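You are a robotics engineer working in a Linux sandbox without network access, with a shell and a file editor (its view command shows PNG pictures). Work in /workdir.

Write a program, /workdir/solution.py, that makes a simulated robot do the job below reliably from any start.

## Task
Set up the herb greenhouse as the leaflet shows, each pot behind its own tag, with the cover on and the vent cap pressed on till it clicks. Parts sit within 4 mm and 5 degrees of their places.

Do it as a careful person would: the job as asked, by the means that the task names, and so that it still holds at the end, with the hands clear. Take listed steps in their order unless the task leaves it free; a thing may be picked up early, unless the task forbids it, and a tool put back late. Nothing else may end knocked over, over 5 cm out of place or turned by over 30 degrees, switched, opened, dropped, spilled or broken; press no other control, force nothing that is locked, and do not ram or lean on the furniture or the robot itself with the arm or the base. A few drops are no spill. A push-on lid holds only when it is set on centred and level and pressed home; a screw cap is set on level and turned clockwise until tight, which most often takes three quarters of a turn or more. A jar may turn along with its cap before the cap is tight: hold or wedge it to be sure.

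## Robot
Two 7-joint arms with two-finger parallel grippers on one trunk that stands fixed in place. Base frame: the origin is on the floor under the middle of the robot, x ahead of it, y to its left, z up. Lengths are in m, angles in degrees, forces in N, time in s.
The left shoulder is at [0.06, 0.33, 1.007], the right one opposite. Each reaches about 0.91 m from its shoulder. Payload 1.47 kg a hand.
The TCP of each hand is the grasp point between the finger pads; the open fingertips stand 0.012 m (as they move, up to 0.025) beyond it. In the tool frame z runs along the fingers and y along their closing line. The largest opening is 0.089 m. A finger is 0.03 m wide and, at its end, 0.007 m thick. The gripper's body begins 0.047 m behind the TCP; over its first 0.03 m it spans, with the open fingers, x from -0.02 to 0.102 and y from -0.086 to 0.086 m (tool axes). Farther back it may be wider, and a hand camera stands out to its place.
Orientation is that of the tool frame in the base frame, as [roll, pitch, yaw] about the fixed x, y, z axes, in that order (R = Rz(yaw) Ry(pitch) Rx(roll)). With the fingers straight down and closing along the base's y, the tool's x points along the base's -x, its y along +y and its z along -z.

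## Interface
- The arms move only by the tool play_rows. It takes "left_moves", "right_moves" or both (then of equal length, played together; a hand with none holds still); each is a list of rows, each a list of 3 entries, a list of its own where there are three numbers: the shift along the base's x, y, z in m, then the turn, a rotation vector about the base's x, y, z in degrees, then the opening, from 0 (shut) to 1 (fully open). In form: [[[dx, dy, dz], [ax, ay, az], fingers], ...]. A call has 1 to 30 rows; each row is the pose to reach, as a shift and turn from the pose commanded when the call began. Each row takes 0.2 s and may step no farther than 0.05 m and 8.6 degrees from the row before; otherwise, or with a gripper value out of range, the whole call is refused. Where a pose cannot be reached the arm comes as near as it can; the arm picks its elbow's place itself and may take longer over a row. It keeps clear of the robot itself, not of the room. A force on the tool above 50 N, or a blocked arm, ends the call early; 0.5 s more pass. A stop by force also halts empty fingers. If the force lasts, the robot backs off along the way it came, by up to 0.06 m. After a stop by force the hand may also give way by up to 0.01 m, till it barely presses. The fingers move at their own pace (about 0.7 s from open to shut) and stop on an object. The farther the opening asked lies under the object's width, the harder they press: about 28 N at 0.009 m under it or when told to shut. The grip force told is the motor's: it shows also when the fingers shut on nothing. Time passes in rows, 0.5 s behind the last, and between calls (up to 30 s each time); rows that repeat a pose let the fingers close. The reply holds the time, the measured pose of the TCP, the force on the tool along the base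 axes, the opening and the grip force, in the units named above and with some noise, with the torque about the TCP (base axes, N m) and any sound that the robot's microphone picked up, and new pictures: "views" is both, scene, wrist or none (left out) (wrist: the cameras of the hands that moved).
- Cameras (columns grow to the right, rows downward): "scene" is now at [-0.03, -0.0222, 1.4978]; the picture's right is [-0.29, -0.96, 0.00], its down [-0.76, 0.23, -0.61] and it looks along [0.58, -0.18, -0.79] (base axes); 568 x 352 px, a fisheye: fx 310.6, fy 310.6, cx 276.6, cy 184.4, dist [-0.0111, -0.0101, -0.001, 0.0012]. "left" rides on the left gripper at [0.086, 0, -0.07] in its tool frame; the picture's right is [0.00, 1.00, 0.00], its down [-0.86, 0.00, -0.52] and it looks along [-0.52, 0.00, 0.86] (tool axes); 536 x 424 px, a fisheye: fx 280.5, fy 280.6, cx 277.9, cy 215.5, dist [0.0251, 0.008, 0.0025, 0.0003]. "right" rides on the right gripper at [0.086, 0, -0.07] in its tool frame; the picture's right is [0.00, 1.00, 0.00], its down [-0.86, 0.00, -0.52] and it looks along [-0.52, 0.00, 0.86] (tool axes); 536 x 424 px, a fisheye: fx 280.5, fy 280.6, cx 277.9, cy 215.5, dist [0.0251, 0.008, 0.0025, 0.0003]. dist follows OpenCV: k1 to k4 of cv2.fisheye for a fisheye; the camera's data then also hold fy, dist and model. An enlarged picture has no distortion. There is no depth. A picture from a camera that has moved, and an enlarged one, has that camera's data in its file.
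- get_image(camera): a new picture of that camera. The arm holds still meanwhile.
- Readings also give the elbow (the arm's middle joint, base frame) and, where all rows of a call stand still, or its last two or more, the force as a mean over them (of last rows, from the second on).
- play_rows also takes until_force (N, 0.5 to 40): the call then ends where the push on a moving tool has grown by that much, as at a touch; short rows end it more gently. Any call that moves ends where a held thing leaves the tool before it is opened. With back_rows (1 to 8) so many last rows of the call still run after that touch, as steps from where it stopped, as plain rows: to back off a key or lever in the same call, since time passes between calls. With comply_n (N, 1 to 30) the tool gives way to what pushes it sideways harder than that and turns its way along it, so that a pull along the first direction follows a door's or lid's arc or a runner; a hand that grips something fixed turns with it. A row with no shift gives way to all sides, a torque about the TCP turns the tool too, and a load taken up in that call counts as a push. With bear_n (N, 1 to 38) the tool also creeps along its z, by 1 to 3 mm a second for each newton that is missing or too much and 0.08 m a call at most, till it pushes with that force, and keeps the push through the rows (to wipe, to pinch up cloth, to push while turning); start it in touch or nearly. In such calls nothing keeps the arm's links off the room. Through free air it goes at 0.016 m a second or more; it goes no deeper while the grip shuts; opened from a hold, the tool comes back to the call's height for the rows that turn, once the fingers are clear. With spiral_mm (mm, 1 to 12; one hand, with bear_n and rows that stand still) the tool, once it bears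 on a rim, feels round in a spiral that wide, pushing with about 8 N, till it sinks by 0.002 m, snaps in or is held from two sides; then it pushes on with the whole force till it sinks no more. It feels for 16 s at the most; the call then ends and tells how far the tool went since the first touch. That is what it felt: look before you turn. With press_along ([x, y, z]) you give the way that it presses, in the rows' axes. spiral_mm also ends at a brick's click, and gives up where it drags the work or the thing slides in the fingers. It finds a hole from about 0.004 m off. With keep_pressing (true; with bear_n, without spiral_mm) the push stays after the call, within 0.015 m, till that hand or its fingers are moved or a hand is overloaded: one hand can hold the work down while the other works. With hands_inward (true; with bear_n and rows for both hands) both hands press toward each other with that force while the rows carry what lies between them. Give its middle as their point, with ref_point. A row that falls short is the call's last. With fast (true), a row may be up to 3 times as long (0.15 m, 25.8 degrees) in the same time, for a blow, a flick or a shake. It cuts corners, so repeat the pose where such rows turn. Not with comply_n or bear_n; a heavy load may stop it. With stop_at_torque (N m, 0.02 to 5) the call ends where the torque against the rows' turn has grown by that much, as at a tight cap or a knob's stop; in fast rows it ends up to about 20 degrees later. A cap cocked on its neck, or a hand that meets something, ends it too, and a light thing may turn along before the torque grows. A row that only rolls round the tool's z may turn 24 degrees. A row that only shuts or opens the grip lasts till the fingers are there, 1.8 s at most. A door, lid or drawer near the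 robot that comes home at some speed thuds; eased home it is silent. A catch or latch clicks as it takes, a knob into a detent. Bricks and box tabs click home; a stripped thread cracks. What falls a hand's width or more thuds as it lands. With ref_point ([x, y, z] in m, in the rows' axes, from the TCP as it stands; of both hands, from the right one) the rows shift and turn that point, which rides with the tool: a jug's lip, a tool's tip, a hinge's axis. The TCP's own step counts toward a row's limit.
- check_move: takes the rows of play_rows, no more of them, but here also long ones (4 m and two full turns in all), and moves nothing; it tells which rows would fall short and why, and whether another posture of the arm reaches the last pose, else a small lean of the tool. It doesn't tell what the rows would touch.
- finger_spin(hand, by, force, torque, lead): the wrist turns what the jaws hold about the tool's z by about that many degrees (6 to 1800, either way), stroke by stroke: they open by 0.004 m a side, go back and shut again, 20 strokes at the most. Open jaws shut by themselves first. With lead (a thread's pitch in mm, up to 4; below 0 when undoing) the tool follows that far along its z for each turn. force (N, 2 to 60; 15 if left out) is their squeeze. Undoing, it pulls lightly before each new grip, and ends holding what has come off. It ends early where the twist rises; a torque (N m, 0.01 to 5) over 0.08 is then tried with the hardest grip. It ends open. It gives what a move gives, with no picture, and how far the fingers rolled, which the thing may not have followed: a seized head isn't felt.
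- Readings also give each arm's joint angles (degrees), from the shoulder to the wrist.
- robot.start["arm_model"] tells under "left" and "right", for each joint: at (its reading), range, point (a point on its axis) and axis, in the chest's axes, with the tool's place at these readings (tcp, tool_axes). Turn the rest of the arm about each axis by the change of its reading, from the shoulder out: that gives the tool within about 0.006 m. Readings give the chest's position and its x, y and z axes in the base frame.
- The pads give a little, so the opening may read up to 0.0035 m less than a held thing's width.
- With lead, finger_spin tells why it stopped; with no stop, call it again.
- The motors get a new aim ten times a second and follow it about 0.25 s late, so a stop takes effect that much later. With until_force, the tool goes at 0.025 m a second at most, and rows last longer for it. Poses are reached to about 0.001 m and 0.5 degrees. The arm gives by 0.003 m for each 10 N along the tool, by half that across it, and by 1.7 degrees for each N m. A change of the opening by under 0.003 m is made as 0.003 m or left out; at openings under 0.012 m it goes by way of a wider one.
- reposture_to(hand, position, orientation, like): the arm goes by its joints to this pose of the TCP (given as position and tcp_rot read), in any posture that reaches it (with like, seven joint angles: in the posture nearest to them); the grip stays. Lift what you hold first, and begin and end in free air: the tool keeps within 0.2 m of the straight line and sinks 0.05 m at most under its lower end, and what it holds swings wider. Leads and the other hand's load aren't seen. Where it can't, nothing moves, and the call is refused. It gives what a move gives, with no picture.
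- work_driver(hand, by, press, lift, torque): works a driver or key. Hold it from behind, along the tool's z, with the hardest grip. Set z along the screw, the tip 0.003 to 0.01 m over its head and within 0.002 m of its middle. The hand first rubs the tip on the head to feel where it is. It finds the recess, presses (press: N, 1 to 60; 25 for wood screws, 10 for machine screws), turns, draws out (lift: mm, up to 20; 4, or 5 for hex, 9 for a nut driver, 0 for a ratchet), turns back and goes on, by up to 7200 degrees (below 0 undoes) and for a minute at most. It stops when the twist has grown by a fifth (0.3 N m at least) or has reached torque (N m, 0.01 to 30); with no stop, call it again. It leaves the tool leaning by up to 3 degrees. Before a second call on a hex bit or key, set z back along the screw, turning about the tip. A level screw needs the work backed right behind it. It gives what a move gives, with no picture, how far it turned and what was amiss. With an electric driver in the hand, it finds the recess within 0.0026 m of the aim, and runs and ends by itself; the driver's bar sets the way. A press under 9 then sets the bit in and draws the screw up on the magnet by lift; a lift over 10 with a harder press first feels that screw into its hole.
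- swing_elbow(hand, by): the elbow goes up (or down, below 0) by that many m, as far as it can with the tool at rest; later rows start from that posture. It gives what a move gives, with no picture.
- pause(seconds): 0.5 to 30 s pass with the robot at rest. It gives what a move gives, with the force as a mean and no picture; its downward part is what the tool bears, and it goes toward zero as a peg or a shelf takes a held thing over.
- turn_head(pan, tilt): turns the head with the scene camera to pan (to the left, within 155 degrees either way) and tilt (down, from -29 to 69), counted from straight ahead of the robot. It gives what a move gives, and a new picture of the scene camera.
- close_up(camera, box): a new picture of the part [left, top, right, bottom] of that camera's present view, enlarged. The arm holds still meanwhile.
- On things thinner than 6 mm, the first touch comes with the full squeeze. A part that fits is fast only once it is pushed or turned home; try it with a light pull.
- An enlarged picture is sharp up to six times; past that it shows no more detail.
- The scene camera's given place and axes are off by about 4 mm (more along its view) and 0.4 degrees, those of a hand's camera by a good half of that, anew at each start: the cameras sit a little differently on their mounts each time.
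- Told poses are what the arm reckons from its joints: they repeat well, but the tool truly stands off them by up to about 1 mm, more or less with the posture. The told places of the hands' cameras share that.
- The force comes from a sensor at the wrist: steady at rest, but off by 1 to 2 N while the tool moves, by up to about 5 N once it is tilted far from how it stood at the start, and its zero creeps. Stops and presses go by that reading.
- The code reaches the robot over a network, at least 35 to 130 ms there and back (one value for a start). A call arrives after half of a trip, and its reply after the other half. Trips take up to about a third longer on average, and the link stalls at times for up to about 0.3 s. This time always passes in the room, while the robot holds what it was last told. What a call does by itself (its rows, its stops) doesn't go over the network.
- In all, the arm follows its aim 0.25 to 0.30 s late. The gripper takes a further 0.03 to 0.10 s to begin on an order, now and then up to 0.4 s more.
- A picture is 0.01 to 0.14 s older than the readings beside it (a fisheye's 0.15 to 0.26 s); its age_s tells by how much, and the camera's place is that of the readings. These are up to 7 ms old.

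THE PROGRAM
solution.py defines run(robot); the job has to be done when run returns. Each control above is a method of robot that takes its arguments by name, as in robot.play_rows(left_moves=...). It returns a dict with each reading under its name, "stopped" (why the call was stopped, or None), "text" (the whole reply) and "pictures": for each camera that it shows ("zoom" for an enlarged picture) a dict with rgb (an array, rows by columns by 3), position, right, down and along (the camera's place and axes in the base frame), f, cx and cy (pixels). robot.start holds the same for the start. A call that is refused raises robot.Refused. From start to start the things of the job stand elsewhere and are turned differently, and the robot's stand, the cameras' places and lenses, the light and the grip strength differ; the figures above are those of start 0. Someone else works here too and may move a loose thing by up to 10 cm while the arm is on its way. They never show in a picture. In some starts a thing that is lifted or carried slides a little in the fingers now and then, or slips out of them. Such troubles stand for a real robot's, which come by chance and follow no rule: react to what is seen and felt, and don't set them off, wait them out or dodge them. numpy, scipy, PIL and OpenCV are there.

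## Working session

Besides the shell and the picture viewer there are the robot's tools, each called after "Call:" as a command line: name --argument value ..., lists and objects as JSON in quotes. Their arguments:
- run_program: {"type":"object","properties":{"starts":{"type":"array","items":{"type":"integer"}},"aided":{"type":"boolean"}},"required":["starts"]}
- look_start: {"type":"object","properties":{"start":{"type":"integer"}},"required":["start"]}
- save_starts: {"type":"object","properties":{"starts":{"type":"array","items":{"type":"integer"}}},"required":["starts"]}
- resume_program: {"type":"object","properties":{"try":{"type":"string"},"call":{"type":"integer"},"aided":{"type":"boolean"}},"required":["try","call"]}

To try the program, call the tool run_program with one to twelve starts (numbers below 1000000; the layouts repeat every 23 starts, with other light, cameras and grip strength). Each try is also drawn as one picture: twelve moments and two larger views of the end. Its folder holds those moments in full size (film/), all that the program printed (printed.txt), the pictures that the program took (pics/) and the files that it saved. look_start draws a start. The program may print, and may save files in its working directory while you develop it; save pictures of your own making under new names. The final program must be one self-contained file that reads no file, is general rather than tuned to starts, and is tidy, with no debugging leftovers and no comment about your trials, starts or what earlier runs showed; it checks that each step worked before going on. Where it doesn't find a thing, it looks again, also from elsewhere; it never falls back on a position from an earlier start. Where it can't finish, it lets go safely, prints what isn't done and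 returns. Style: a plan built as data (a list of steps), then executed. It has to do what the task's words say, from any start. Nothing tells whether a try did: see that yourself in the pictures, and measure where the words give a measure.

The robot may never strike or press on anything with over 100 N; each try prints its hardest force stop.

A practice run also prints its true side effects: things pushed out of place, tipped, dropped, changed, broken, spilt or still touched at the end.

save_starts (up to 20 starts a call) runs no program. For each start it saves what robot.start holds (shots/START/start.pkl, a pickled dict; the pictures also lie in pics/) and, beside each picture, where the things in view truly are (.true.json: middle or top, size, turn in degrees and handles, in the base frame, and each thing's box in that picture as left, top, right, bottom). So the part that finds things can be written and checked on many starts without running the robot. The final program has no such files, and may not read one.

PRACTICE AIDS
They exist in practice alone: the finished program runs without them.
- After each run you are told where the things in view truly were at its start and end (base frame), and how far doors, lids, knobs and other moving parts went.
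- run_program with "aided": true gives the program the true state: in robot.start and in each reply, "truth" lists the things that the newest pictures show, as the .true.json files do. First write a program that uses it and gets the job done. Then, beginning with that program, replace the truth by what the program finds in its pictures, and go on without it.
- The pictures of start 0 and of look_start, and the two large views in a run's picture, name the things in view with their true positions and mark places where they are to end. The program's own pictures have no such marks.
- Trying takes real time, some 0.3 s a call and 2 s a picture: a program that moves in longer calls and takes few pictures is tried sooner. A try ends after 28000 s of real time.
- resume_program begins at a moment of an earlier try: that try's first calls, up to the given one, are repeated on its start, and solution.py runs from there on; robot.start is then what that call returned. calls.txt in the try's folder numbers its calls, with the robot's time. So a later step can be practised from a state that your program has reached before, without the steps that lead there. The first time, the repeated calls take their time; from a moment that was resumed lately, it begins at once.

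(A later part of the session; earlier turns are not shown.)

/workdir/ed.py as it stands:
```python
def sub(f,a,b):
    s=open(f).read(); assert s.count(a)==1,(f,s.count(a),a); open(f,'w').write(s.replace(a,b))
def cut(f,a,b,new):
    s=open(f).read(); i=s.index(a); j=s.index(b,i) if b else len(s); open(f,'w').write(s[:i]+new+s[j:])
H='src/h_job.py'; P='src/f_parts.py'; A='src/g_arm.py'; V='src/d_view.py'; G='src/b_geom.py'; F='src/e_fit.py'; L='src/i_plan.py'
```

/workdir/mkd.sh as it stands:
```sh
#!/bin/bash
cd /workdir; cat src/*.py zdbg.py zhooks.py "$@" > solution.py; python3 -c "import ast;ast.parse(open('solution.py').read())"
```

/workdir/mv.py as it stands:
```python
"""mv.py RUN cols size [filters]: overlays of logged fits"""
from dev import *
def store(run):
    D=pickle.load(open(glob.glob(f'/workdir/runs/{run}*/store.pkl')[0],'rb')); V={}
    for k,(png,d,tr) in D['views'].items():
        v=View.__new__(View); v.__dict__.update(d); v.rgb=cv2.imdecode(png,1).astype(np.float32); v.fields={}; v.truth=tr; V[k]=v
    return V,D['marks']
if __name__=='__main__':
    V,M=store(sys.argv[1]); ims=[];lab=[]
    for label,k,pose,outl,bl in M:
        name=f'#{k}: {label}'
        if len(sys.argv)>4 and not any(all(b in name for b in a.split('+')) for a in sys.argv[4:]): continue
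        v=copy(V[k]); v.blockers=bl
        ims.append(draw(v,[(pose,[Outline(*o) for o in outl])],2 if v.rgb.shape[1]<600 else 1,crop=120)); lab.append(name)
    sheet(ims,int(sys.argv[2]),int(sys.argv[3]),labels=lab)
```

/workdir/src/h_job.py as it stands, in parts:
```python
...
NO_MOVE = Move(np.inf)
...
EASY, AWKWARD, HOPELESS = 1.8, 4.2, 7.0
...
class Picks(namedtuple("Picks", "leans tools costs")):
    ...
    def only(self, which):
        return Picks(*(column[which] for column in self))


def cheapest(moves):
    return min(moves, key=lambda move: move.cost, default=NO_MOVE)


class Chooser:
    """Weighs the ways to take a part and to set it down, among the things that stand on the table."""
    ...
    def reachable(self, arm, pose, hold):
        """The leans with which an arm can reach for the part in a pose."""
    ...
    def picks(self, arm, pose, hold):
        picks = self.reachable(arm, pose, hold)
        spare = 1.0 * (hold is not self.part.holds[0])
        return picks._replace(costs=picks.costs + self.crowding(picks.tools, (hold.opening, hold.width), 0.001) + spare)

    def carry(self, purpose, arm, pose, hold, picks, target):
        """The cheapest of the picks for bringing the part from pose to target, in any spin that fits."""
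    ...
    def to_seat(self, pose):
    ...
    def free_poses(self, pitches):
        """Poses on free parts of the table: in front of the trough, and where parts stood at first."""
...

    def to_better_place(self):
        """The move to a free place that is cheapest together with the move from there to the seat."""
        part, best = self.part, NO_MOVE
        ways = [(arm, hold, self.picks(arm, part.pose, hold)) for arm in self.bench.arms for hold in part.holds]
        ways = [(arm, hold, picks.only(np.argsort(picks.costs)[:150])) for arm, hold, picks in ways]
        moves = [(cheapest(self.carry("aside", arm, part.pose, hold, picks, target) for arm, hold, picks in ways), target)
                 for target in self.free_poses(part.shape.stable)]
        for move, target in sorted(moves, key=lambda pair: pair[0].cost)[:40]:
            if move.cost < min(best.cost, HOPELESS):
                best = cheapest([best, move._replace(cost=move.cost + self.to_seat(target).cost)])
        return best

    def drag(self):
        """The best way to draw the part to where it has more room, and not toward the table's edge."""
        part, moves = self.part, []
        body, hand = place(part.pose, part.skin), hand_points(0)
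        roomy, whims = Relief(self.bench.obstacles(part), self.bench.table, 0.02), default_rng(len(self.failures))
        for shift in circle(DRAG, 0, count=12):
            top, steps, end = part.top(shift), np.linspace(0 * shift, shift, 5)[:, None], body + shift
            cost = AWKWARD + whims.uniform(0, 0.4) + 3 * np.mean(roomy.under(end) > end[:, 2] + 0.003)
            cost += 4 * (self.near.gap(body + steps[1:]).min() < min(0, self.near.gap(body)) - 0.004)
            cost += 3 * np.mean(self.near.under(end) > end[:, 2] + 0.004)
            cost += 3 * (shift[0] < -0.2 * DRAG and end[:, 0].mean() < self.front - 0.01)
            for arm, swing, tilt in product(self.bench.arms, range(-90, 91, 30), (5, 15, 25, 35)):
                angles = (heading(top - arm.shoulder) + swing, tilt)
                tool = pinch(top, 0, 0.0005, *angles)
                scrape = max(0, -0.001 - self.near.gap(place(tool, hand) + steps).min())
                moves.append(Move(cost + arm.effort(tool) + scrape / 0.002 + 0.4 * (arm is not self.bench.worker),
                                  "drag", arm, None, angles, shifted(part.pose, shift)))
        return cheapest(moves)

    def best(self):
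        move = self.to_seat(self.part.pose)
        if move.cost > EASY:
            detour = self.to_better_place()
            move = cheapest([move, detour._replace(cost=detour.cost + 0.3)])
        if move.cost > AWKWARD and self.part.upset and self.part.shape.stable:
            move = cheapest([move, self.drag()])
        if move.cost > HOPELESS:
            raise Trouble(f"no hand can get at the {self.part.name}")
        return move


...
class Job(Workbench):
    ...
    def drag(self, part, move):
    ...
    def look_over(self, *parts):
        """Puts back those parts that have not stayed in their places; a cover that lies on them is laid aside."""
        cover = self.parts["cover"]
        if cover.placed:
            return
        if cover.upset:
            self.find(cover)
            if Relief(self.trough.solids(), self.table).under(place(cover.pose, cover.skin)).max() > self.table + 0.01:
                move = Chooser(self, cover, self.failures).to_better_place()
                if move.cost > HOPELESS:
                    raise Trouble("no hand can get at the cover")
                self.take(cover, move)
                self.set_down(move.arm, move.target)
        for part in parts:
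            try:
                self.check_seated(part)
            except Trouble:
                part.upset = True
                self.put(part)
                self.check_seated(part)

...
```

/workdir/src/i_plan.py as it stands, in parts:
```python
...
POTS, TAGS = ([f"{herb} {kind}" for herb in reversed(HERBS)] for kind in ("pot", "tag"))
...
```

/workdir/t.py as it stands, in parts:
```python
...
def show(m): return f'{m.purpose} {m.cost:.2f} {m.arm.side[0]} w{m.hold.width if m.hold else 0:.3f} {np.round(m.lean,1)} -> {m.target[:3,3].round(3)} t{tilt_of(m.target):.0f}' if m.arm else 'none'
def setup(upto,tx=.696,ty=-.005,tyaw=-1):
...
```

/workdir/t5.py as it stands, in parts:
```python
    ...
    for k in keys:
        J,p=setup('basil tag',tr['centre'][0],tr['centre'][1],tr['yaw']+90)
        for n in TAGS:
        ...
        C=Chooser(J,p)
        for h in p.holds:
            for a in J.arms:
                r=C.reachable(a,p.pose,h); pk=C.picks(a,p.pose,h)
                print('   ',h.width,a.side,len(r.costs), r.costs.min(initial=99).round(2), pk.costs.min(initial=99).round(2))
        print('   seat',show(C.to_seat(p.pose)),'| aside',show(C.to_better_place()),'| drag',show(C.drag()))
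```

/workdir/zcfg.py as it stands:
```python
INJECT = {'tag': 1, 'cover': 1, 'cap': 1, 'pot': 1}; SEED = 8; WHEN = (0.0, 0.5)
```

```bash
cd /workdir && python3 - <<'E'
from ed import *
sub('t5.py',"J,p=setup('basil tag',","J,p=setup(TAGS[0],")
sub('t5.py',"        for h in p.holds:\n            for a in J.arms:\n                r=C.reachable(a,p.pose,h); pk=C.picks(a,p.pose,h)\n                print('   ',h.width,a.side,len(r.costs), r.costs.min(initial=99).round(2), pk.costs.min(initial=99).round(2))\n","")
cut(H,'    def to_better_place(self):','    def drag(self):','''    def to_better_place(self):
        """The move to a free place that is cheapest together with the move from there to the seat, and that sum."""
        part, best, total = self.part, NO_MOVE, np.inf
        ways = [(arm, hold, self.picks(arm, part.pose, hold)) for arm in self.bench.arms for hold in part.holds]
        ways = [(arm, hold, picks.only(np.argsort(picks.costs)[:150])) for arm, hold, picks in ways]
        moves = [(cheapest(self.carry("aside", arm, part.pose, hold, picks, target) for arm, hold, picks in ways), target)
                 for target in self.free_poses(part.shape.stable)]
        for move, target in sorted(moves, key=lambda pair: pair[0].cost)[:40]:
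            if move.cost < min(total, HOPELESS):
                both = move.cost + min(HOPELESS, self.to_seat(target).cost)
                best, total = (move, both) if both < total else (best, total)
        return best, total

''')
sub(H,'''            detour = self.to_better_place()
            move = cheapest([move, detour._replace(cost=detour.cost + 0.3)])
''','''            detour, total = self.to_better_place()
            move = detour if total + 0.3 < move.cost else move
''')
sub(H,"move = Chooser(self, cover, self.failures).to_better_place()","move = Chooser(self, cover, self.failures).to_better_place()[0]")
sub('t5.py',"show(C.to_better_place())","(lambda r:(show(r[0]),round(r[1],2)))(C.to_better_place())")
E
grep -n "to_better_place\|def best\|Chooser" zhooks.py zdbg.py; python3 t5.py
```

```text
039_start57 187 aside 1.54 l w0.003 [-88.6 -15.    0.1   0. ] -> [0.593 0.013 0.757] t90 5.0s
   pose [0.696 0.434 0.769] x [-1.   -0.02 -0.  ] y [-0.    0.03  1.  ] z [-0.02  1.   -0.03] first [0.697 0.441 0.75 ] low 0.7496
   seat none | aside ('aside 1.54 l w0.003 [-88.6 -15.    0.1   0. ] -> [0.593 0.013 0.757] t90', np.float64(3.01)) | drag drag 4.26 l w0.000 [-47.7   5. ] -> [0.696 0.474 0.769] t91
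039_start70 306 aside 1.76 l w0.003 [82.1 50.  -0.4  0. ] -> [0.593 0.003 0.757] t90 4.1s
   pose [0.761 0.454 0.766] x [ 0.99 -0.14  0.01] y [-0.01  0.01  1.  ] z [-0.14 -0.99  0.01] first [0.76 0.44 0.75] low 0.7489
   seat none | aside ('aside 1.76 l w0.003 [82.1 50.  -0.4  0. ] -> [0.593 0.003 0.757] t90', np.float64(3.18)) | drag drag 4.20 l w0.000 [-52.8  25. ] -> [0.795 0.434 0.766] t89
039_start70 354 aside 1.60 l w0.003 [-104.8  -35.    15.7    0. ] -> [0.575 0.053 0.757] t90 4.8s
   pose [0.77  0.441 0.779] x [ 0.93 -0.25  0.27] y [-0.31 -0.16  0.93] z [-0.19 -0.96 -0.23] first [0.76 0.44 0.75] low 0.7508
   seat none | aside ('aside 1.60 l w0.003 [-104.8  -35.    15.7    0. ] -> [0.575 0.053 0.757] t90', np.float64(3.13)) | drag drag 4.20 l w0.000 [-53.8  25. ] -> [0.805 0.421 0.779] t103
039_start69 316 aside 1.13 l w0.011 [-3.8 10.  -1.2  0. ] -> [ 0.575 -0.04   0.741] t90 3.6s
   pose [0.725 0.195 0.751] x [ 0.01 -0.02 -1.  ] y [ 0.07  1.   -0.02] z [ 1.   -0.07  0.01] first [0.767 0.34  0.75 ] low 0.7497
   seat none | aside ('aside 1.13 l w0.011 [-3.8 10.  -1.2  0. ] -> [ 0.575 -0.04   0.741] t90', np.float64(2.57)) | drag drag 4.21 l w0.000 [-41.5  25. ] -> [0.725 0.235 0.751] t89
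039_start71 344 aside 1.12 l w0.050 [20.3 20.  -0.1  0. ] -> [0.6   0.309 0.752] t90 1.9s
   pose [0.779 0.532 0.741] x [-0. -0. -1.] y [ 0.94  0.35 -0.  ] z [ 0.35 -0.94  0.  ] first [0.765 0.39  0.75 ] low 0.7394
   seat none | aside ('aside 1.12 l w0.050 [20.3 20.  -0.1  0. ] -> [0.6   0.309 0.752] t90', np.float64(2.97)) | drag drag 4.20 l w0.000 [-17.1  25. ] -> [0.814 0.512 0.741] t90
039_start71 368 aside 1.11 l w0.050 [14.9 20.   0.3  0. ] -> [0.6   0.309 0.752] t90 2.0s
   pose [0.777 0.497 0.741] x [-0.01  0.   -1.  ] y [ 0.97  0.26 -0.01] z [ 0.26 -0.97 -0.  ] first [0.765 0.39  0.75 ] low 0.7396
   seat none | aside ('aside 1.11 l w0.050 [14.9 20.   0.3  0. ] -> [0.6   0.309 0.752] t90', np.float64(2.96)) | drag drag 4.20 l w0.000 [-19.7  25. ] -> [0.812 0.477 0.741] t90
039_start71 392 aside 1.20 l w0.050 [14.1 30.   1.1  0. ] -> [0.6   0.309 0.752] t90 2.1s
   pose [0.817 0.537 0.742] x [ 0.    0.02 -1.  ] y [0.97 0.24 0.01] z [ 0.24 -0.97 -0.02] first [0.765 0.39  0.75 ] low 0.7395
   seat none | aside ('aside 1.20 l w0.050 [14.1 30.   1.1  0. ] -> [0.6   0.309 0.752] t90', np.float64(3.05)) | drag drag 4.20 l w0.000 [-17.3  35. ] -> [0.851 0.517 0.742] t91
```

```bash
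cd /workdir && cat zhooks.py | head -90; ./mkd.sh zcfg.py zinj.py
```

```text
def mv_(m): return f'{m.purpose} {m.cost:.2f} {m.arm.side[0]} {m.lean} -> {ps(m.target)}' if m.arm else 'none'
wrap(Arm, 'calibrate', lambda s, o, fits, v: log('calibrate', f'{fits[0][3].support:.2f}', between(CAMERA_MOUNT, s.mount) * ([1000] * 3 + [1] * 3)))
wrap(Job, 'put', None, lambda s, p: f'=== PUT {p.name}')
def a_closer(s, o, f, part, guess, wide):
    find, views = o
    log('closer', part.name, f'{find.score:.2f}', 'rest', [r is find.rest for r in part.shape.rests].index(True), ps(find.pose), vs(part, find.pose, views[-1].key))
    for v in views: mark('closer ' + part.name, v, find.pose, find.rest.outlines)
wrap(Workbench, 'look_closer', a_closer)
wrap(Workbench, 'right_way_up', lambda s, o, f, v, p, q: p.shape.vents and log('way up', ps(o), vs(p, o, v[-1].key)))
wrap(Job, 'look_over', None, lambda s, *p: '=== LOOK OVER')
wrap(Job, 'approach', lambda s, o, f, p, m: f and (fitlog('take', p, f[:2], 1) or log(f'   check sup {f[2][3].support:.2f} seen {f[2][3].seen:.2f}')), lambda s, p, m: f'TAKE {p.name} {mv_(m)}')
wrap(Job, 'sight_load', lambda s, o, f, arm, v: fitlog(f'load({len(f)})', arm.load, f, 1))
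wrap(Job, 'sight_trough', lambda s, o, f, v: fitlog('trough', s.trough, f[:1], 1))
wrap(Job, 'sight_seat', lambda s, o, f, v, p: p.setting.mark and fitlog('seat', p.base, [(a, b, c, d) for a, b, c, d in f], 1))
wrap(Job, 'let_go', None, lambda s, arm, o: f'let go {arm.load.name} over seat {(arm.load.pose - arm.load.seat_pose())[:3,3]*1000}')
wrap(Job, 'check_seated', lambda s, o, f, p: fitlog('seated', p, f, 2))
wrap(Job, 'press', None, lambda s, p: '=== PRESS')
wrap(Job, 'recover', None, lambda s: '=== RECOVER')
wrap(Job, 'set_down', None, lambda s, arm, t: f'SET DOWN {ps(t)}')
PLAN[:] = [s._replace(action=getattr(Job, s.action.__name__), check=getattr(Job, s.check.__name__)) for s in PLAN]
wrap(Job, 'touch', lambda s, o, f, p: log('touch', None if o is None else round(o * 1000, 1)))
def a_trim(s, o, f, goal, lw):
    pts = place(s.held, s.load.skin); log('trim left', (np.abs(place(goal, pts) - place(s.pose, pts)).max(0) * 1000).round(2).tolist(), 'calls', S['call'] - S['c0'])
def b_trim(s, goal, lw):
    pts = place(s.held, s.load.skin); S['c0'] = S['call']; return f"trim {s.load.name} {(np.abs(place(goal, pts) - place(s.pose, pts)).max(0) * 1000).round(2).tolist()}"
wrap(Arm, 'trim', a_trim, b_trim)
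wrap(Job, 'drag', None, lambda s, p, m: f'DRAG {p.name} {mv_(m)} shift {(m.target - p.pose)[:3, 3] * 1000}')
```

Call:
run_program --starts '[57,70,71,73,74,75]' --aided true

```text
start 57: the program ran to its end; ended at 1361 s after 632 calls; force stops 0; side effects: none; picture: runs/040_start57/film.png
truly, at the start (base frame, m): herb trough middle [0.719, 0.108, 0.771], turned -98.0 degrees; pot deck middle [0.676, -0.139, 0.777], turned 1.0 degrees; basil pot middle [0.673, 0.341, 0.789], turned -89.0 degrees; basil tag middle [0.762, 0.443, 0.775], turned -89.0 degrees; chives pot middle [0.763, 0.343, 0.789], turned -39.0 degrees; chives tag middle [0.632, 0.441, 0.775], turned -89.0 degrees; sage pot middle [0.583, 0.331, 0.789], turned 7.0 degrees; sage tag middle [0.697, 0.442, 0.775], turned -89.0 degrees; clear cover middle [0.678, -0.27, 0.798], turned 1.0 degrees; vent cap middle [0.571, 0.44, 0.757], turned -89.0 degrees; right herb greenhouse board middle [0.677, -0.204, 0.751], turned -89.0 degrees
truly, at the end (base frame, m): herb trough middle [0.719, 0.108, 0.771], turned -98.0 degrees; pot deck middle [0.718, 0.109, 0.805], turned -98.0 degrees; basil pot middle [0.743, 0.184, 0.793], turned 155.0 degrees; basil tag middle [0.761, 0.443, 0.775], turned -89.0 degrees; chives pot middle [0.73, 0.432, 0.785], turned -6.0 degrees; chives tag middle [0.631, 0.44, 0.775], turned -89.0 degrees; sage pot middle [0.722, 0.031, 0.793], turned 1.0 degrees; sage tag middle [0.696, 0.474, 0.768], turned -89.0 degrees; clear cover middle [0.678, -0.27, 0.798], turned 1.0 degrees; vent cap middle [0.571, 0.439, 0.757], turned -89.0 degrees; left herb greenhouse board middle [0.687, 0.386, 0.758], turned -89.0 degrees
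hang the sage pot in its hole: (injected) sage pot dropped
hang the chives pot in its hole: the chives pot is no longer where it was
hang the chives pot in its hole: (injected) chives pot dropped
hang the chives pot in its hole: the chives pot can't be laid so that it can be put in
hang the chives pot in its hole: the chives pot can't be laid so that it can be put in
hang the basil pot in its hole: (injected) basil pot dropped
look over the pots: the chives pot can't be laid so that it can be put in
look over the pots: the chives pot can't be laid so that it can be put in
look over the pots: no hand can get at the chives pot
look over the pots: no hand can get at the chives pot
look over the pots: no hand can get at the chives pot
look over the pots: no hand can get at the chives pot
look over the pots: no hand can get at the chives pot
look over the pots: no hand can get at the chives pot
look over the pots: no hand can get at the chives pot
Not done: look over the pots; stick the sage tag in its slot; stick the chives tag in its slot; stick the basil tag in its slot; look over the pots and tags; put the cover on; set the cap on the vent; press the cap till it clicks
calls 632 time 1361.4

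start 70: the program ran to its end; ended at 925 s after 479 calls; force stops 0; side effects: none; picture: runs/040_start70/film.png
truly, at the start (base frame, m): herb trough middle [0.714, 0.098, 0.771], turned -86.0 degrees; pot deck middle [0.705, -0.159, 0.777], turned 0.0 degrees; basil pot middle [0.665, 0.344, 0.789], turned -92.0 degrees; basil tag middle [0.76, 0.44, 0.775], turned -92.0 degrees; chives pot middle [0.755, 0.34, 0.789], turned -42.0 degrees; chives tag middle [0.63, 0.445, 0.775], turned -92.0 degrees; sage pot middle [0.576, 0.347, 0.789], turned 8.0 degrees; sage tag middle [0.695, 0.443, 0.775], turned -92.0 degrees; clear cover middle [0.706, -0.29, 0.798], turned 0.0 degrees; vent cap middle [0.569, 0.447, 0.757], turned -92.0 degrees; left herb greenhouse board middle [0.682, 0.388, 0.758], turned -92.0 degrees
truly, at the end (base frame, m): herb trough middle [0.714, 0.098, 0.771], turned -86.0 degrees; pot deck middle [0.714, 0.099, 0.805], turned -86.0 degrees; basil pot middle [0.722, 0.177, 0.793], turned -102.0 degrees; basil tag middle [0.673, 0.173, 0.807], turned 94.0 degrees; chives pot middle [0.729, 0.1, 0.793], turned -38.0 degrees; chives tag middle [0.679, 0.095, 0.807], turned -86.0 degrees; sage pot middle [0.735, 0.022, 0.793], turned 16.0 degrees; sage tag middle [0.684, 0.018, 0.807], turned -86.0 degrees; clear cover middle [0.715, 0.099, 0.842], turned 94.0 degrees; vent cap middle [0.715, 0.099, 0.889], turned -87.0 degrees; left herb greenhouse board middle [0.682, 0.388, 0.758], turned -92.0 degrees
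hang the sage pot in its hole: (injected) sage pot dropped
hang the chives pot in its hole: (injected) chives pot dropped
hang the basil pot in its hole: (injected) basil pot dropped
stick the sage tag in its slot: (injected) sage tag dropped
stick the chives tag in its slot: (injected) chives tag dropped
stick the basil tag in its slot: (injected) basil tag dropped
stick the basil tag in its slot: the basil tag does not sit in its place
put the cover on: (injected) cover dropped
set the cap on the vent: (injected) cap dropped
The greenhouse is set up.
calls 479 time 925.0

start 71: the program ran to its end; ended at 879 s after 448 calls; force stops 1, the hardest at 50 N; side effects: none; picture: runs/040_start71/film.png
truly, at the start (base frame, m): herb trough middle [0.693, 0.056, 0.771], turned -100.0 degrees; pot deck middle [0.706, -0.203, 0.777], turned -2.0 degrees; basil pot middle [0.675, 0.29, 0.789], turned -90.0 degrees; basil tag middle [0.765, 0.39, 0.775], turned -90.0 degrees; chives pot middle [0.76, 0.275, 0.789], turned -4.0 degrees; chives tag middle [0.635, 0.39, 0.775], turned -90.0 degrees; sage pot middle [0.585, 0.29, 0.789], turned 10.0 degrees; sage tag middle [0.7, 0.39, 0.775], turned -90.0 degrees; clear cover middle [0.702, -0.334, 0.798], turned -2.0 degrees; vent cap middle [0.575, 0.39, 0.757], turned -90.0 degrees
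truly, at the end (base frame, m): herb trough middle [0.693, 0.055, 0.771], turned -100.0 degrees; pot deck middle [0.693, 0.055, 0.805], turned -100.0 degrees; basil pot middle [0.72, 0.13, 0.793], turned -83.0 degrees; basil tag middle [0.671, 0.138, 0.807], turned -100.0 degrees; chives pot middle [0.707, 0.053, 0.793], turned -2.0 degrees; chives tag middle [0.657, 0.06, 0.807], turned 80.0 degrees; sage pot middle [0.694, -0.024, 0.793], turned 62.0 degrees; sage tag middle [0.644, -0.016, 0.807], turned -100.0 degrees; clear cover middle [0.693, 0.055, 0.842], turned 81.0 degrees; vent cap middle [0.693, 0.055, 0.889], turned -57.0 degrees; left herb greenhouse board middle [0.69, 0.335, 0.758], turned -90.0 degrees
hang the sage pot in its hole: (injected) sage pot dropped
hang the sage pot in its hole: the sage pot is no longer where it was
hang the chives pot in its hole: (injected) chives pot dropped
hang the basil pot in its hole: (injected) basil pot dropped
stick the sage tag in its slot: (injected) sage tag dropped
stick the chives tag in its slot: (injected) chives tag dropped
stick the chives tag in its slot: the chives tag slipped out of the fingers
stick the basil tag in its slot: (injected) basil tag dropped
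put the cover on: (injected) cover dropped
set the cap on the vent: (injected) cap dropped
The greenhouse is set up.
calls 448 time 879.1

start 73: the program ran to its end; ended at 2444 s after 1160 calls; force stops 0; side effects: none; picture: runs/040_start73/film.png
truly, at the start (base frame, m): herb trough middle [0.704, -0.011, 0.771], turned -91.0 degrees; pot deck middle [0.701, -0.259, 0.777], turned -7.0 degrees; basil pot middle [0.682, 0.243, 0.789], turned -85.0 degrees; basil tag middle [0.764, 0.35, 0.775], turned -85.0 degrees; chives pot middle [0.771, 0.25, 0.789], turned -35.0 degrees; chives tag middle [0.634, 0.339, 0.775], turned -85.0 degrees; sage pot middle [0.577, 0.226, 0.789], turned 135.0 degrees; sage tag middle [0.699, 0.345, 0.775], turned -85.0 degrees; clear cover middle [0.685, -0.389, 0.798], turned -7.0 degrees; vent cap middle [0.574, 0.335, 0.757], turned -85.0 degrees; right herb greenhouse board middle [0.693, -0.324, 0.751], turned -97.0 degrees; left herb greenhouse board middle [0.693, 0.289, 0.758], turned -85.0 degrees
truly, at the end (base frame, m): herb trough middle [0.704, -0.012, 0.771], turned -91.0 degrees; pot deck middle [0.705, -0.012, 0.805], turned -91.0 degrees; basil pot middle [0.72, 0.065, 0.793], turned -66.0 degrees; basil tag middle [0.669, 0.067, 0.807], turned 89.0 degrees; chives pot middle [0.719, -0.011, 0.793], turned -28.0 degrees; chives tag middle [0.669, -0.011, 0.807], turned -91.0 degrees; sage pot middle [0.718, -0.09, 0.793], turned -106.0 degrees; sage tag middle [0.668, -0.089, 0.807], turned -91.0 degrees; clear cover middle [0.706, -0.012, 0.842], turned 89.0 degrees; vent cap middle [0.706, -0.012, 0.889], turned -70.0 degrees; right herb greenhouse board middle [0.693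, -0.324, 0.751], turned -97.0 degrees
hang the sage pot in its hole: (injected) sage pot dropped
hang the chives pot in its hole: (injected) chives pot dropped
hang the chives pot in its hole: the chives pot can't be laid so that it can be put in
hang the chives pot in its hole: the chives pot can't be laid so that it can be put in
hang the chives pot in its hole: the chives pot can't be laid so that it can be put in
hang the basil pot in its hole: (injected) basil pot dropped
look over the pots: the fingers met something over the chives pot
look over the pots: the chives pot can't be laid so that it can be put in
look over the pots: the chives pot can't be laid so that it can be put in
look over the pots: the chives pot can't be laid so that it can be put in
look over the pots: the chives pot can't be laid so that it can be put in
look over the pots: the chives pot can't be laid so that it can be put in
look over the pots: the chives pot can't be laid so that it can be put in
look over the pots: the chives pot slipped out of the fingers
stick the sage tag in its slot: (injected) sage tag dropped
stick the chives tag in its slot: (injected) chives tag dropped
stick the basil tag in its slot: (injected) basil tag dropped
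put the cover on: (injected) cover dropped
set the cap on the vent: (injected) cap dropped
The greenhouse is set up.
calls 1160 time 2443.8

start 74: the program ran to its end; ended at 998 s after 489 calls; force stops 0; side effects: none; picture: runs/040_start74/film.png
truly, at the start (base frame, m): herb trough middle [0.706, 0.112, 0.771], turned -84.0 degrees; pot deck middle [0.696, -0.153, 0.777], turned -3.0 degrees; basil pot middle [0.675, 0.34, 0.789], turned -90.0 degrees; basil tag middle [0.765, 0.44, 0.775], turned -90.0 degrees; chives pot middle [0.75, 0.338, 0.789], turned -91.0 degrees; chives tag middle [0.635, 0.44, 0.775], turned -90.0 degrees; sage pot middle [0.585, 0.34, 0.789], turned 10.0 degrees; sage tag middle [0.7, 0.44, 0.775], turned -90.0 degrees; clear cover middle [0.69, -0.284, 0.798], turned -3.0 degrees; vent cap middle [0.575, 0.44, 0.757], turned -90.0 degrees; right herb greenhouse board middle [0.693, -0.218, 0.751], turned -93.0 degrees
truly, at the end (base frame, m): herb trough middle [0.706, 0.112, 0.771], turned -84.0 degrees; pot deck middle [0.706, 0.113, 0.805], turned -84.0 degrees; basil pot middle [0.712, 0.192, 0.793], turned -85.0 degrees; basil tag middle [0.662, 0.187, 0.807], turned -84.0 degrees; chives pot middle [0.72, 0.115, 0.793], turned 104.0 degrees; chives tag middle [0.67, 0.109, 0.807], turned 96.0 degrees; sage pot middle [0.728, 0.038, 0.793], turned -104.0 degrees; sage tag middle [0.679, 0.032, 0.807], turned 96.0 degrees; clear cover middle [0.707, 0.114, 0.842], turned 96.0 degrees; vent cap middle [0.707, 0.114, 0.889], turned -68.0 degrees; left herb greenhouse board middle [0.69, 0.385, 0.758], turned -90.0 degrees
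hang the sage pot in its hole: the sage pot is no longer where it was
hang the sage pot in its hole: (injected) sage pot dropped
hang the chives pot in its hole: (injected) chives pot dropped
hang the chives pot in its hole: the fingers met something over the chives pot
hang the chives pot in its hole: the left arm fell short of its aim (stopped in row 14 (left hand): the arm was blocked (forearm on something outside); the commanded pose is now the measured one)
hang the basil pot in its hole: (injected) basil pot dropped
stick the sage tag in its slot: (injected) sage tag dropped
stick the chives tag in its slot: (injected) chives tag dropped
stick the basil tag in its slot: (injected) basil tag dropped
put the cover on: (injected) cover dropped
set the cap on the vent: (injected) cap dropped
The greenhouse is set up.
calls 489 time 997.7

start 75: the program ran to its end; ended at 1359 s after 686 calls; force stops 1, the hardest at 50 N; side effects: none; picture: runs/040_start75/film.png
truly, at the start (base frame, m): herb trough middle [0.696, -0.005, 0.771], turned -91.0 degrees; pot deck middle [0.669, -0.236, 0.777], turned 2.0 degrees; basil pot middle [0.675, 0.24, 0.789], turned -90.0 degrees; basil tag middle [0.766, 0.34, 0.775], turned -90.0 degrees; chives pot middle [0.765, 0.24, 0.789], turned -40.0 degrees; chives tag middle [0.636, 0.34, 0.775], turned -90.0 degrees; sage pot middle [0.601, 0.229, 0.789], turned 81.0 degrees; sage tag middle [0.701, 0.34, 0.775], turned -90.0 degrees; clear cover middle [0.674, -0.367, 0.798], turned 2.0 degrees; vent cap middle [0.575, 0.34, 0.757], turned -90.0 degrees; right herb greenhouse board middle [0.671, -0.301, 0.751], turned -88.0 degrees; left herb greenhouse board middle [0.69, 0.285, 0.758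], turned -90.0 degrees
truly, at the end (base frame, m): herb trough middle [0.696, -0.005, 0.771], turned -91.0 degrees; pot deck middle [0.696, -0.004, 0.805], turned -91.0 degrees; basil pot middle [0.712, 0.072, 0.793], turned 35.0 degrees; basil tag middle [0.662, 0.074, 0.807], turned 90.0 degrees; chives pot middle [0.71, -0.005, 0.793], turned 68.0 degrees; chives tag middle [0.66, -0.005, 0.807], turned 89.0 degrees; sage pot middle [0.71, -0.083, 0.793], turned 64.0 degrees; sage tag middle [0.66, -0.082, 0.807], turned -91.0 degrees; clear cover middle [0.698, -0.003, 0.842], turned 89.0 degrees; vent cap middle [0.698, -0.003, 0.889], turned -132.0 degrees; right herb greenhouse board middle [0.671, -0.301, 0.751], turned -88.0 degrees
hang the sage pot in its hole: (injected) sage pot dropped
hang the sage pot in its hole: the sage pot does not go down on its seat
hang the chives pot in its hole: (injected) chives pot dropped
hang the basil pot in its hole: (injected) basil pot dropped
stick the sage tag in its slot: (injected) sage tag dropped
stick the chives tag in its slot: (injected) chives tag dropped
stick the chives tag in its slot: the fingers did not close on the chives tag
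stick the chives tag in its slot: the left arm fell short of its aim (out of reach)
stick the basil tag in its slot: (injected) basil tag dropped
stick the basil tag in its slot: the left arm fell short of its aim (stopped in row 1 (left hand): the force on the tool passed its limit at 50 N (the readings are from after the stop); the commanded pose is now the measured one)
put the cover on: (injected) cover dropped
put the cover on: the cover slipped out of the fingers
set the cap on the vent: (injected) cap dropped
The greenhouse is set up.
calls 686 time 1359.4
```

```bash
cd /workdir; cp -r src old/src8; grep -n "TAKE\|DRAG\|SET DOWN\|TROUBLE\|INJECT\|closer chives pot" runs/040_start57/log.txt | sed -n 1,70p | cut -c1-230
```

```text
73:[ 37  72.8]  TAKE deck seat 0.70 r [-269.4   25.     0.     0. ] -> [717.5 109.3 793.7] y-8.0 t0.0
99:[ 56 113.5]  TAKE sage pot seat 0.56 l [60. 30.  0.  0.] -> [720.4  30.6 753.7] y-23.0 t0.0
106:[ 61 124.7]  INJECT DROP sage pot 1 17
108:[ 62 126.3]  TROUBLE in put (injected) sage pot dropped
121:[ 71 140.8]  TAKE sage pot seat 0.54 l [45. 25.  0.  0.] -> [722.2  29.2 753.7] y-7.9 t0.0
148:[ 89 179.2]  TAKE chives pot seat 0.26 l [30. 25.  0.  0.] -> [732.  107.  753.7] y7.1 t0.0
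150:[ 91 182.2]   TROUBLE in approach the chives pot is no longer where it was
153:[ 91 182.2]  TROUBLE in put the chives pot is no longer where it was
165:[100 196.3]  closer chives pot 0.96 rest 0 [742.  389.  749.9] y0.0 t0.0 | err [-0.  -1.  -0.1] yaw 0.0 true tilt 0
166:[100 196.3]  TAKE chives pot seat 0.54 l [60. 25.  0.  0.] -> [733.2 106.7 753.7] y-23.0 t0.0
173:[105 208.2]  INJECT DROP chives pot 1 17
175:[106 209.9]  TROUBLE in put (injected) chives pot dropped
187:[115 224.5]  closer chives pot 0.76 rest 4 [738.4 396.3 768.8] y98.1 t63.1 | err [-0.2 -0.8  0.4] yaw 0.0 true tilt 62
188:[115 224.5]  DRAG chives pot drag 4.36 l (-50.09241623491005, 15) -> [738.4 356.3 768.8] y4.7 t63.1 shift [  0. -40.   0.]
203:[128 261.2]  closer chives pot 0.76 rest 3 [737.5 396.  767.4] y123.9 t61.3 | err [-0.3 -0.5  1.1] yaw 0.0 true tilt 60
204:[128 261.2]  DRAG chives pot drag 4.59 l (-50.162321129261485, 15) -> [737.5 356.  767.4] y2.2 t61.3 shift [  0. -40.   0.]
219:[141 297.7]  closer chives pot 0.76 rest 3 [737.2 395.4 766.6] y104.1 t60.6 | err [-0.5 -1.3  0.7] yaw 0.0 true tilt 60
220:[141 297.7]  DRAG chives pot drag 4.36 l (-50.22534909966484, 15) -> [737.2 355.4 766.6] y4.6 t60.6 shift [  0. -40.   0.]
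235:[154 329.5]  closer chives pot 0.74 rest 4 [736.6 395.8 767. ] y136.2 t60.3 | err [ 0.5 -0.9  1.3] yaw 0.0 true tilt 59
236:[154 329.5]  DRAG chives pot drag 4.55 l (-50.19793487345736, 15) -> [736.6 355.8 767. ] y5.3 t60.3 shift [  0. -40.   0.]
251:[167 357.3]  closer chives pot 0.76 rest 3 [736.7 396.2 767. ] y94.5 t61.0 | err [ 0.3 -0.3  0.9] yaw 0.0 true tilt 60
252:[167 357.3]  DRAG chives pot drag 4.75 l (-50.14033968710432, 15) -> [736.7 356.2 767. ] y9.3 t61.0 shift [  0. -40.   0.]
261:[174 381.6]  TROUBLE in put the chives pot can't be laid so that it can be put in
273:[183 395.5]  closer chives pot 0.76 rest 3 [736.5 396.2 766.4] y106.0 t59.9 | err [ 0.5 -0.6  1. ] yaw 0.0 true tilt 59
274:[183 395.5]  DRAG chives pot drag 4.39 l (-50.171447553253785, 15) -> [736.5 356.2 766.4] y11.7 t59.9 shift [  0. -40.   0.]
289:[196 423.4]  closer chives pot 0.74 rest 4 [736.5 396.6 766.3] y109.7 t59.9 | err [ 0.6 -0.2  0.8] yaw 0.0 true tilt 59
290:[196 423.4]  DRAG chives pot drag 4.52 l (-50.139440297338524, 15) -> [736.5 356.6 766.3] y12.5 t59.9 shift [  0. -40.   0.]
305:[209 450.8]  closer chives pot 0.74 rest 3 [736.4 397.1 766.2] y76.3 t60.3 | err [ 0.3 -0.6  0.6] yaw 0.0 true tilt 60
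306:[209 450.8]  DRAG chives pot drag 4.56 l (-50.08847003172101, 15) -> [736.4 357.1 766.2] y11.6 t60.3 shift [  0. -40.   0.]
321:[222 478.6]  closer chives pot 0.75 rest 4 [735.  396.4 766.2] y53.4 t59.2 | err [ 0.2 -0.4  1.1] yaw 0.0 true tilt 59
322:[222 478.6]  DRAG chives pot drag 4.54 l (-50.159291288225816, 15) -> [735.  356.4 766.2] y9.7 t59.2 shift [  0. -40.   0.]
337:[235 506.9]  closer chives pot 0.75 rest 3 [734.8 396.3 765.9] y80.4 t59.2 | err [ 0.3 -0.5  0.9] yaw 0.0 true tilt 59
338:[235 506.9]  DRAG chives pot drag 4.75 l (-50.16551770692259, 15) -> [734.8 356.3 765.9] y10.7 t59.2 shift [  0. -40.   0.]
347:[242 525.9]  TROUBLE in put the chives pot can't be laid so that it can be put in
353:[245 530.7]  TAKE basil pot seat 0.59 l [45. 30.  0.  0.] -> [743.6 183.6 753.7] y-97.9 t0.0
360:[250 540.9]  INJECT DROP basil pot 3 22
362:[251 542.9]  TROUBLE in put (injected) basil pot dropped
375:[260 556.5]  TAKE basil pot seat 0.59 l [45. 30.  0.  0.] -> [743.5 183.8 753.7] y-113.0 t0.0
401:[279 590.5]   TROUBLE in check_seated the chives pot does not sit in its place
413:[287 602.2]   closer chives pot 0.76 rest 3 [735.9 397.5 766.2] y111.1 t59.8 | err [ 0.4 -0.2  0.8] yaw 0.0 true tilt 59
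414:[287 602.2]   DRAG chives pot drag 4.60 l (-50.06176640066824, 15) -> [735.9 357.5 766.2] y12.3 t59.8 shift [  0. -40.   0.]
429:[300 631.5]   closer chives pot 0.75 rest 3 [735.5 397.1 766.1] y127.1 t59.7 | err [ 0.2 -0.6  0.8] yaw 0.0 true tilt 59
430:[300 631.5]   DRAG chives pot drag 4.69 l (-50.086764768199636, 15) -> [735.5 357.1 766.1] y9.1 t59.7 shift [  0. -40.   0.]
445:[313 661.2]   closer chives pot 0.76 rest 3 [735.8 397.9 766.9] y85.4 t60.9 | err [ 0.4 -0.4  0.9] yaw 0.0 true tilt 60
446:[313 661.2]   DRAG chives pot drag 4.78 l (-49.98672362666251, 15) -> [735.8 357.9 766.9] y5.9 t60.9 shift [  0. -40.   0.]
461:[326 690.7]   closer chives pot 0.77 rest 3 [735.7 398.3 766. ] y92.6 t59.9 | err [ 0.1 -1.5  0.6] yaw 0.0 true tilt 59
462:[326 690.7]   DRAG chives pot drag 4.61 l (-49.99113691340316, 15) -> [735.7 358.3 766. ] y7.8 t59.9 shift [  0. -40.   0.]
477:[339 723.3]   closer chives pot 0.77 rest 4 [736.4 398.7 766.4] y89.0 t60.5 | err [ 0.  -0.9  0.6] yaw 0.0 true tilt 60
478:[339 723.3]   DRAG chives pot drag 4.80 l (-49.94200412991862, 15) -> [736.4 358.7 766.4] y7.9 t60.5 shift [  0. -40.   0.]
487:[346 744.2]   TROUBLE in put the chives pot can't be laid so that it can be put in
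488:[346 744.2]  TROUBLE in look_over the chives pot can't be laid so that it can be put in
496:[353 752.5]   TROUBLE in check_seated the chives pot does not sit in its place
508:[361 764.1]   closer chives pot 0.75 rest 3 [736.5 399.3 766.1] y116.8 t60.6 | err [-0.1 -0.4  0.3] yaw 0.0 true tilt 60
509:[361 764.1]   DRAG chives pot drag 4.77 l (-49.89333356763711, 15) -> [736.5 359.3 766.1] y7.7 t60.6 shift [  0. -40.   0.]
524:[374 793.0]   closer chives pot 0.73 rest 4 [737.4 399.2 767.1] y83.5 t61.2 | err [ 0.3 -0.4  0.8] yaw 0.0 true tilt 60
525:[374 793.0]   DRAG chives pot drag 4.44 l (-49.89504704494236, 15) -> [737.4 359.2 767.1] y7.6 t61.2 shift [  0. -40.   0.]
540:[387 822.0]   closer chives pot 0.74 rest 3 [737.4 399.7 766.9] y87.5 t61.1 | err [ 0.2 -0.9  0.8] yaw 0.0 true tilt 60
541:[387 822.0]   DRAG chives pot drag 4.50 l (-49.852085861342744, 15) -> [737.4 359.7 766.9] y8.6 t61.1 shift [  0. -40.   0.]
556:[400 851.7]   closer chives pot 0.72 rest 4 [737.4 399.6 766.3] y143.3 t60.4 | err [ 0.1 -0.2  0.6] yaw 0.0 true tilt 60
557:[400 851.7]   DRAG chives pot drag 4.81 l (-49.88638437365185, 15) -> [737.4 359.6 766.3] y9.0 t60.4 shift [  0. -40.   0.]
572:[413 886.3]   closer chives pot 0.77 rest 4 [737.6 399.2 767.1] y101.2 t61.3 | err [ 0.1 -0.5  0.9] yaw 0.0 true tilt 60
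573:[413 886.3]   DRAG chives pot drag 4.59 l (-49.89809186127664, 15) -> [737.6 359.2 767.1] y12.4 t61.3 shift [  0. -40.   0.]
582:[420 906.3]   TROUBLE in put the chives pot can't be laid so that it can be put in
583:[420 906.3]  TROUBLE in look_over the chives pot can't be laid so that it can be put in
591:[427 914.5]   TROUBLE in check_seated the chives pot does not sit in its place
603:[435 926.2]   closer chives pot 0.75 rest 3 [737.9 399.2 766. ] y99.6 t60.5 | err [ 0.1 -0.8  0.2] yaw 0.0 true tilt 60
604:[435 926.2]   DRAG chives pot drag 4.68 l (-49.929217998528856, 15) -> [737.9 359.2 766. ] y12.5 t60.5 shift [  0. -40.   0.]
619:[448 955.4]   closer chives pot 0.76 rest 3 [737.8 399.2 766.7] y94.9 t60.6 | err [ 0.  -0.8  0.8] yaw 0.0 true tilt 60
620:[448 955.4]   DRAG chives pot drag 4.62 l (-49.92993571152853, 15) -> [737.8 359.2 766.7] y11.2 t60.6 shift [  0. -40.   0.]
635:[461 990.8]   closer chives pot 0.71 rest 3 [737.2 398.6 765.4] y78.3 t59.8 | err [-0.  -1.5  0.1] yaw 0.0 true tilt 59
```

```bash
cd /workdir && sed -n 187,204p runs/040_start57/log.txt | cut -c1-220; python3 mv.py 040_start57 4 400 "closer chives pot" >/dev/null; python3 - <<'E'
from PIL import Image
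im=Image.open('/workdir/tmp/m.png'); print(im.size); im.crop((0,0,im.size[0],min(800,im.size[1]))).save('/workdir/tmp/m2.png')
E
```

```text
[115 224.5]  closer chives pot 0.76 rest 4 [738.4 396.3 768.8] y98.1 t63.1 | err [-0.2 -0.8  0.4] yaw 0.0 true tilt 62
[115 224.5]  DRAG chives pot drag 4.36 l (-50.09241623491005, 15) -> [738.4 356.3 768.8] y4.7 t63.1 shift [  0. -40.   0.]
[116 239.7]    . l play 2 [733.5 361.7 893.4] w 0.0 g 21.0 F [-0.1  0.1  0.2] [-32  40  39  87 -34  49  26]  
[117 242.9]    . l play 13 [733.6 440.9 869. ] w 0.0 g 21.4 F [ 0.  -0.2 -0.3] [-46  56  54  73 -33  61 -46]  
[118 245.3]    . l play 9 [734.1 440.8 847.2] w 0.0 g 20.9 F [-0.1  0.   0.1] [-46  58  54  74 -35  59 -45]  
[119 247.1]    . l play 9 [733.7 440.9 838.9] w 0.0 g 20.9 F [0.  0.1 0.2] [-46  58  54  74 -36  58 -46] stopped in row 6 (left hand): the force on the tool changed by as much 
[119 247.1]   touch -0.4
[120 248.5]   . l play 4 [734.1 441.1 838.7] w 0.0 g 21.2 F [0.3 0.3 1.5] [-46  59  54  74 -36  59 -46]  
[121 250.1]   . l play 14 [733.8 434.3 840.3] w 0.0 g 20.8 F [0.2 0.9 2.6] [-46  58  53  75 -35  58 -45] stopped in row 5 (left hand): the force on the tool changed by as much 
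[122 251.9]   . l play 6 [733.6 433.7 888. ] w 0.0 g 21.2 F [0.5 0.  0. ] [-46  54  55  72 -33  63 -46]  
[123 255.1]  . l play 13 [726.6 390.1 904.6] w 0.0886 g 0.0 F [ 0.2 -0.1  0. ] [-37  39  42  87 -33  50  19]  
[124 255.1]  search chives pot 0.63 rest 7 [736.6 396.6 763.6] y80.6 t60.6 | err [-1.1 -0.1 -2.2] yaw 0.0 true tilt 60
[125 258.6]   . l play 8 [693.4 495.6 888.3] w 0.0886 g 0.0 F [ 0.2 -0.3  0.4] [-53  33  42 104 -36  29  16]  
[127 261.2]   . l play 9 [732.6 360.1 891.3] w 0.0886 g 0.1 F [-0.3  0.1  0.3] [-32  40  39  87 -34  49  26]  
[128 261.2]   search chives pot 0.85 rest 4 [737.6 397.  769.4] y95.6 t62.2 | err [-0.3  0.8  2.5] yaw 0.0 true tilt 60
[128 261.2]   search chives pot 0.88 rest 4 [739.5 393.5 771.8] y126.6 t70.8 | err [-0.7 -0.8 -0.3] yaw 0.0 true tilt 60
[128 261.2]  closer chives pot 0.76 rest 3 [737.5 396.  767.4] y123.9 t61.3 | err [-0.3 -0.5  1.1] yaw 0.0 true tilt 60
[128 261.2]  DRAG chives pot drag 4.59 l (-50.162321129261485, 15) -> [737.5 356.  767.4] y2.2 t61.3 shift [  0. -40.   0.]
(1600, 6966)
```

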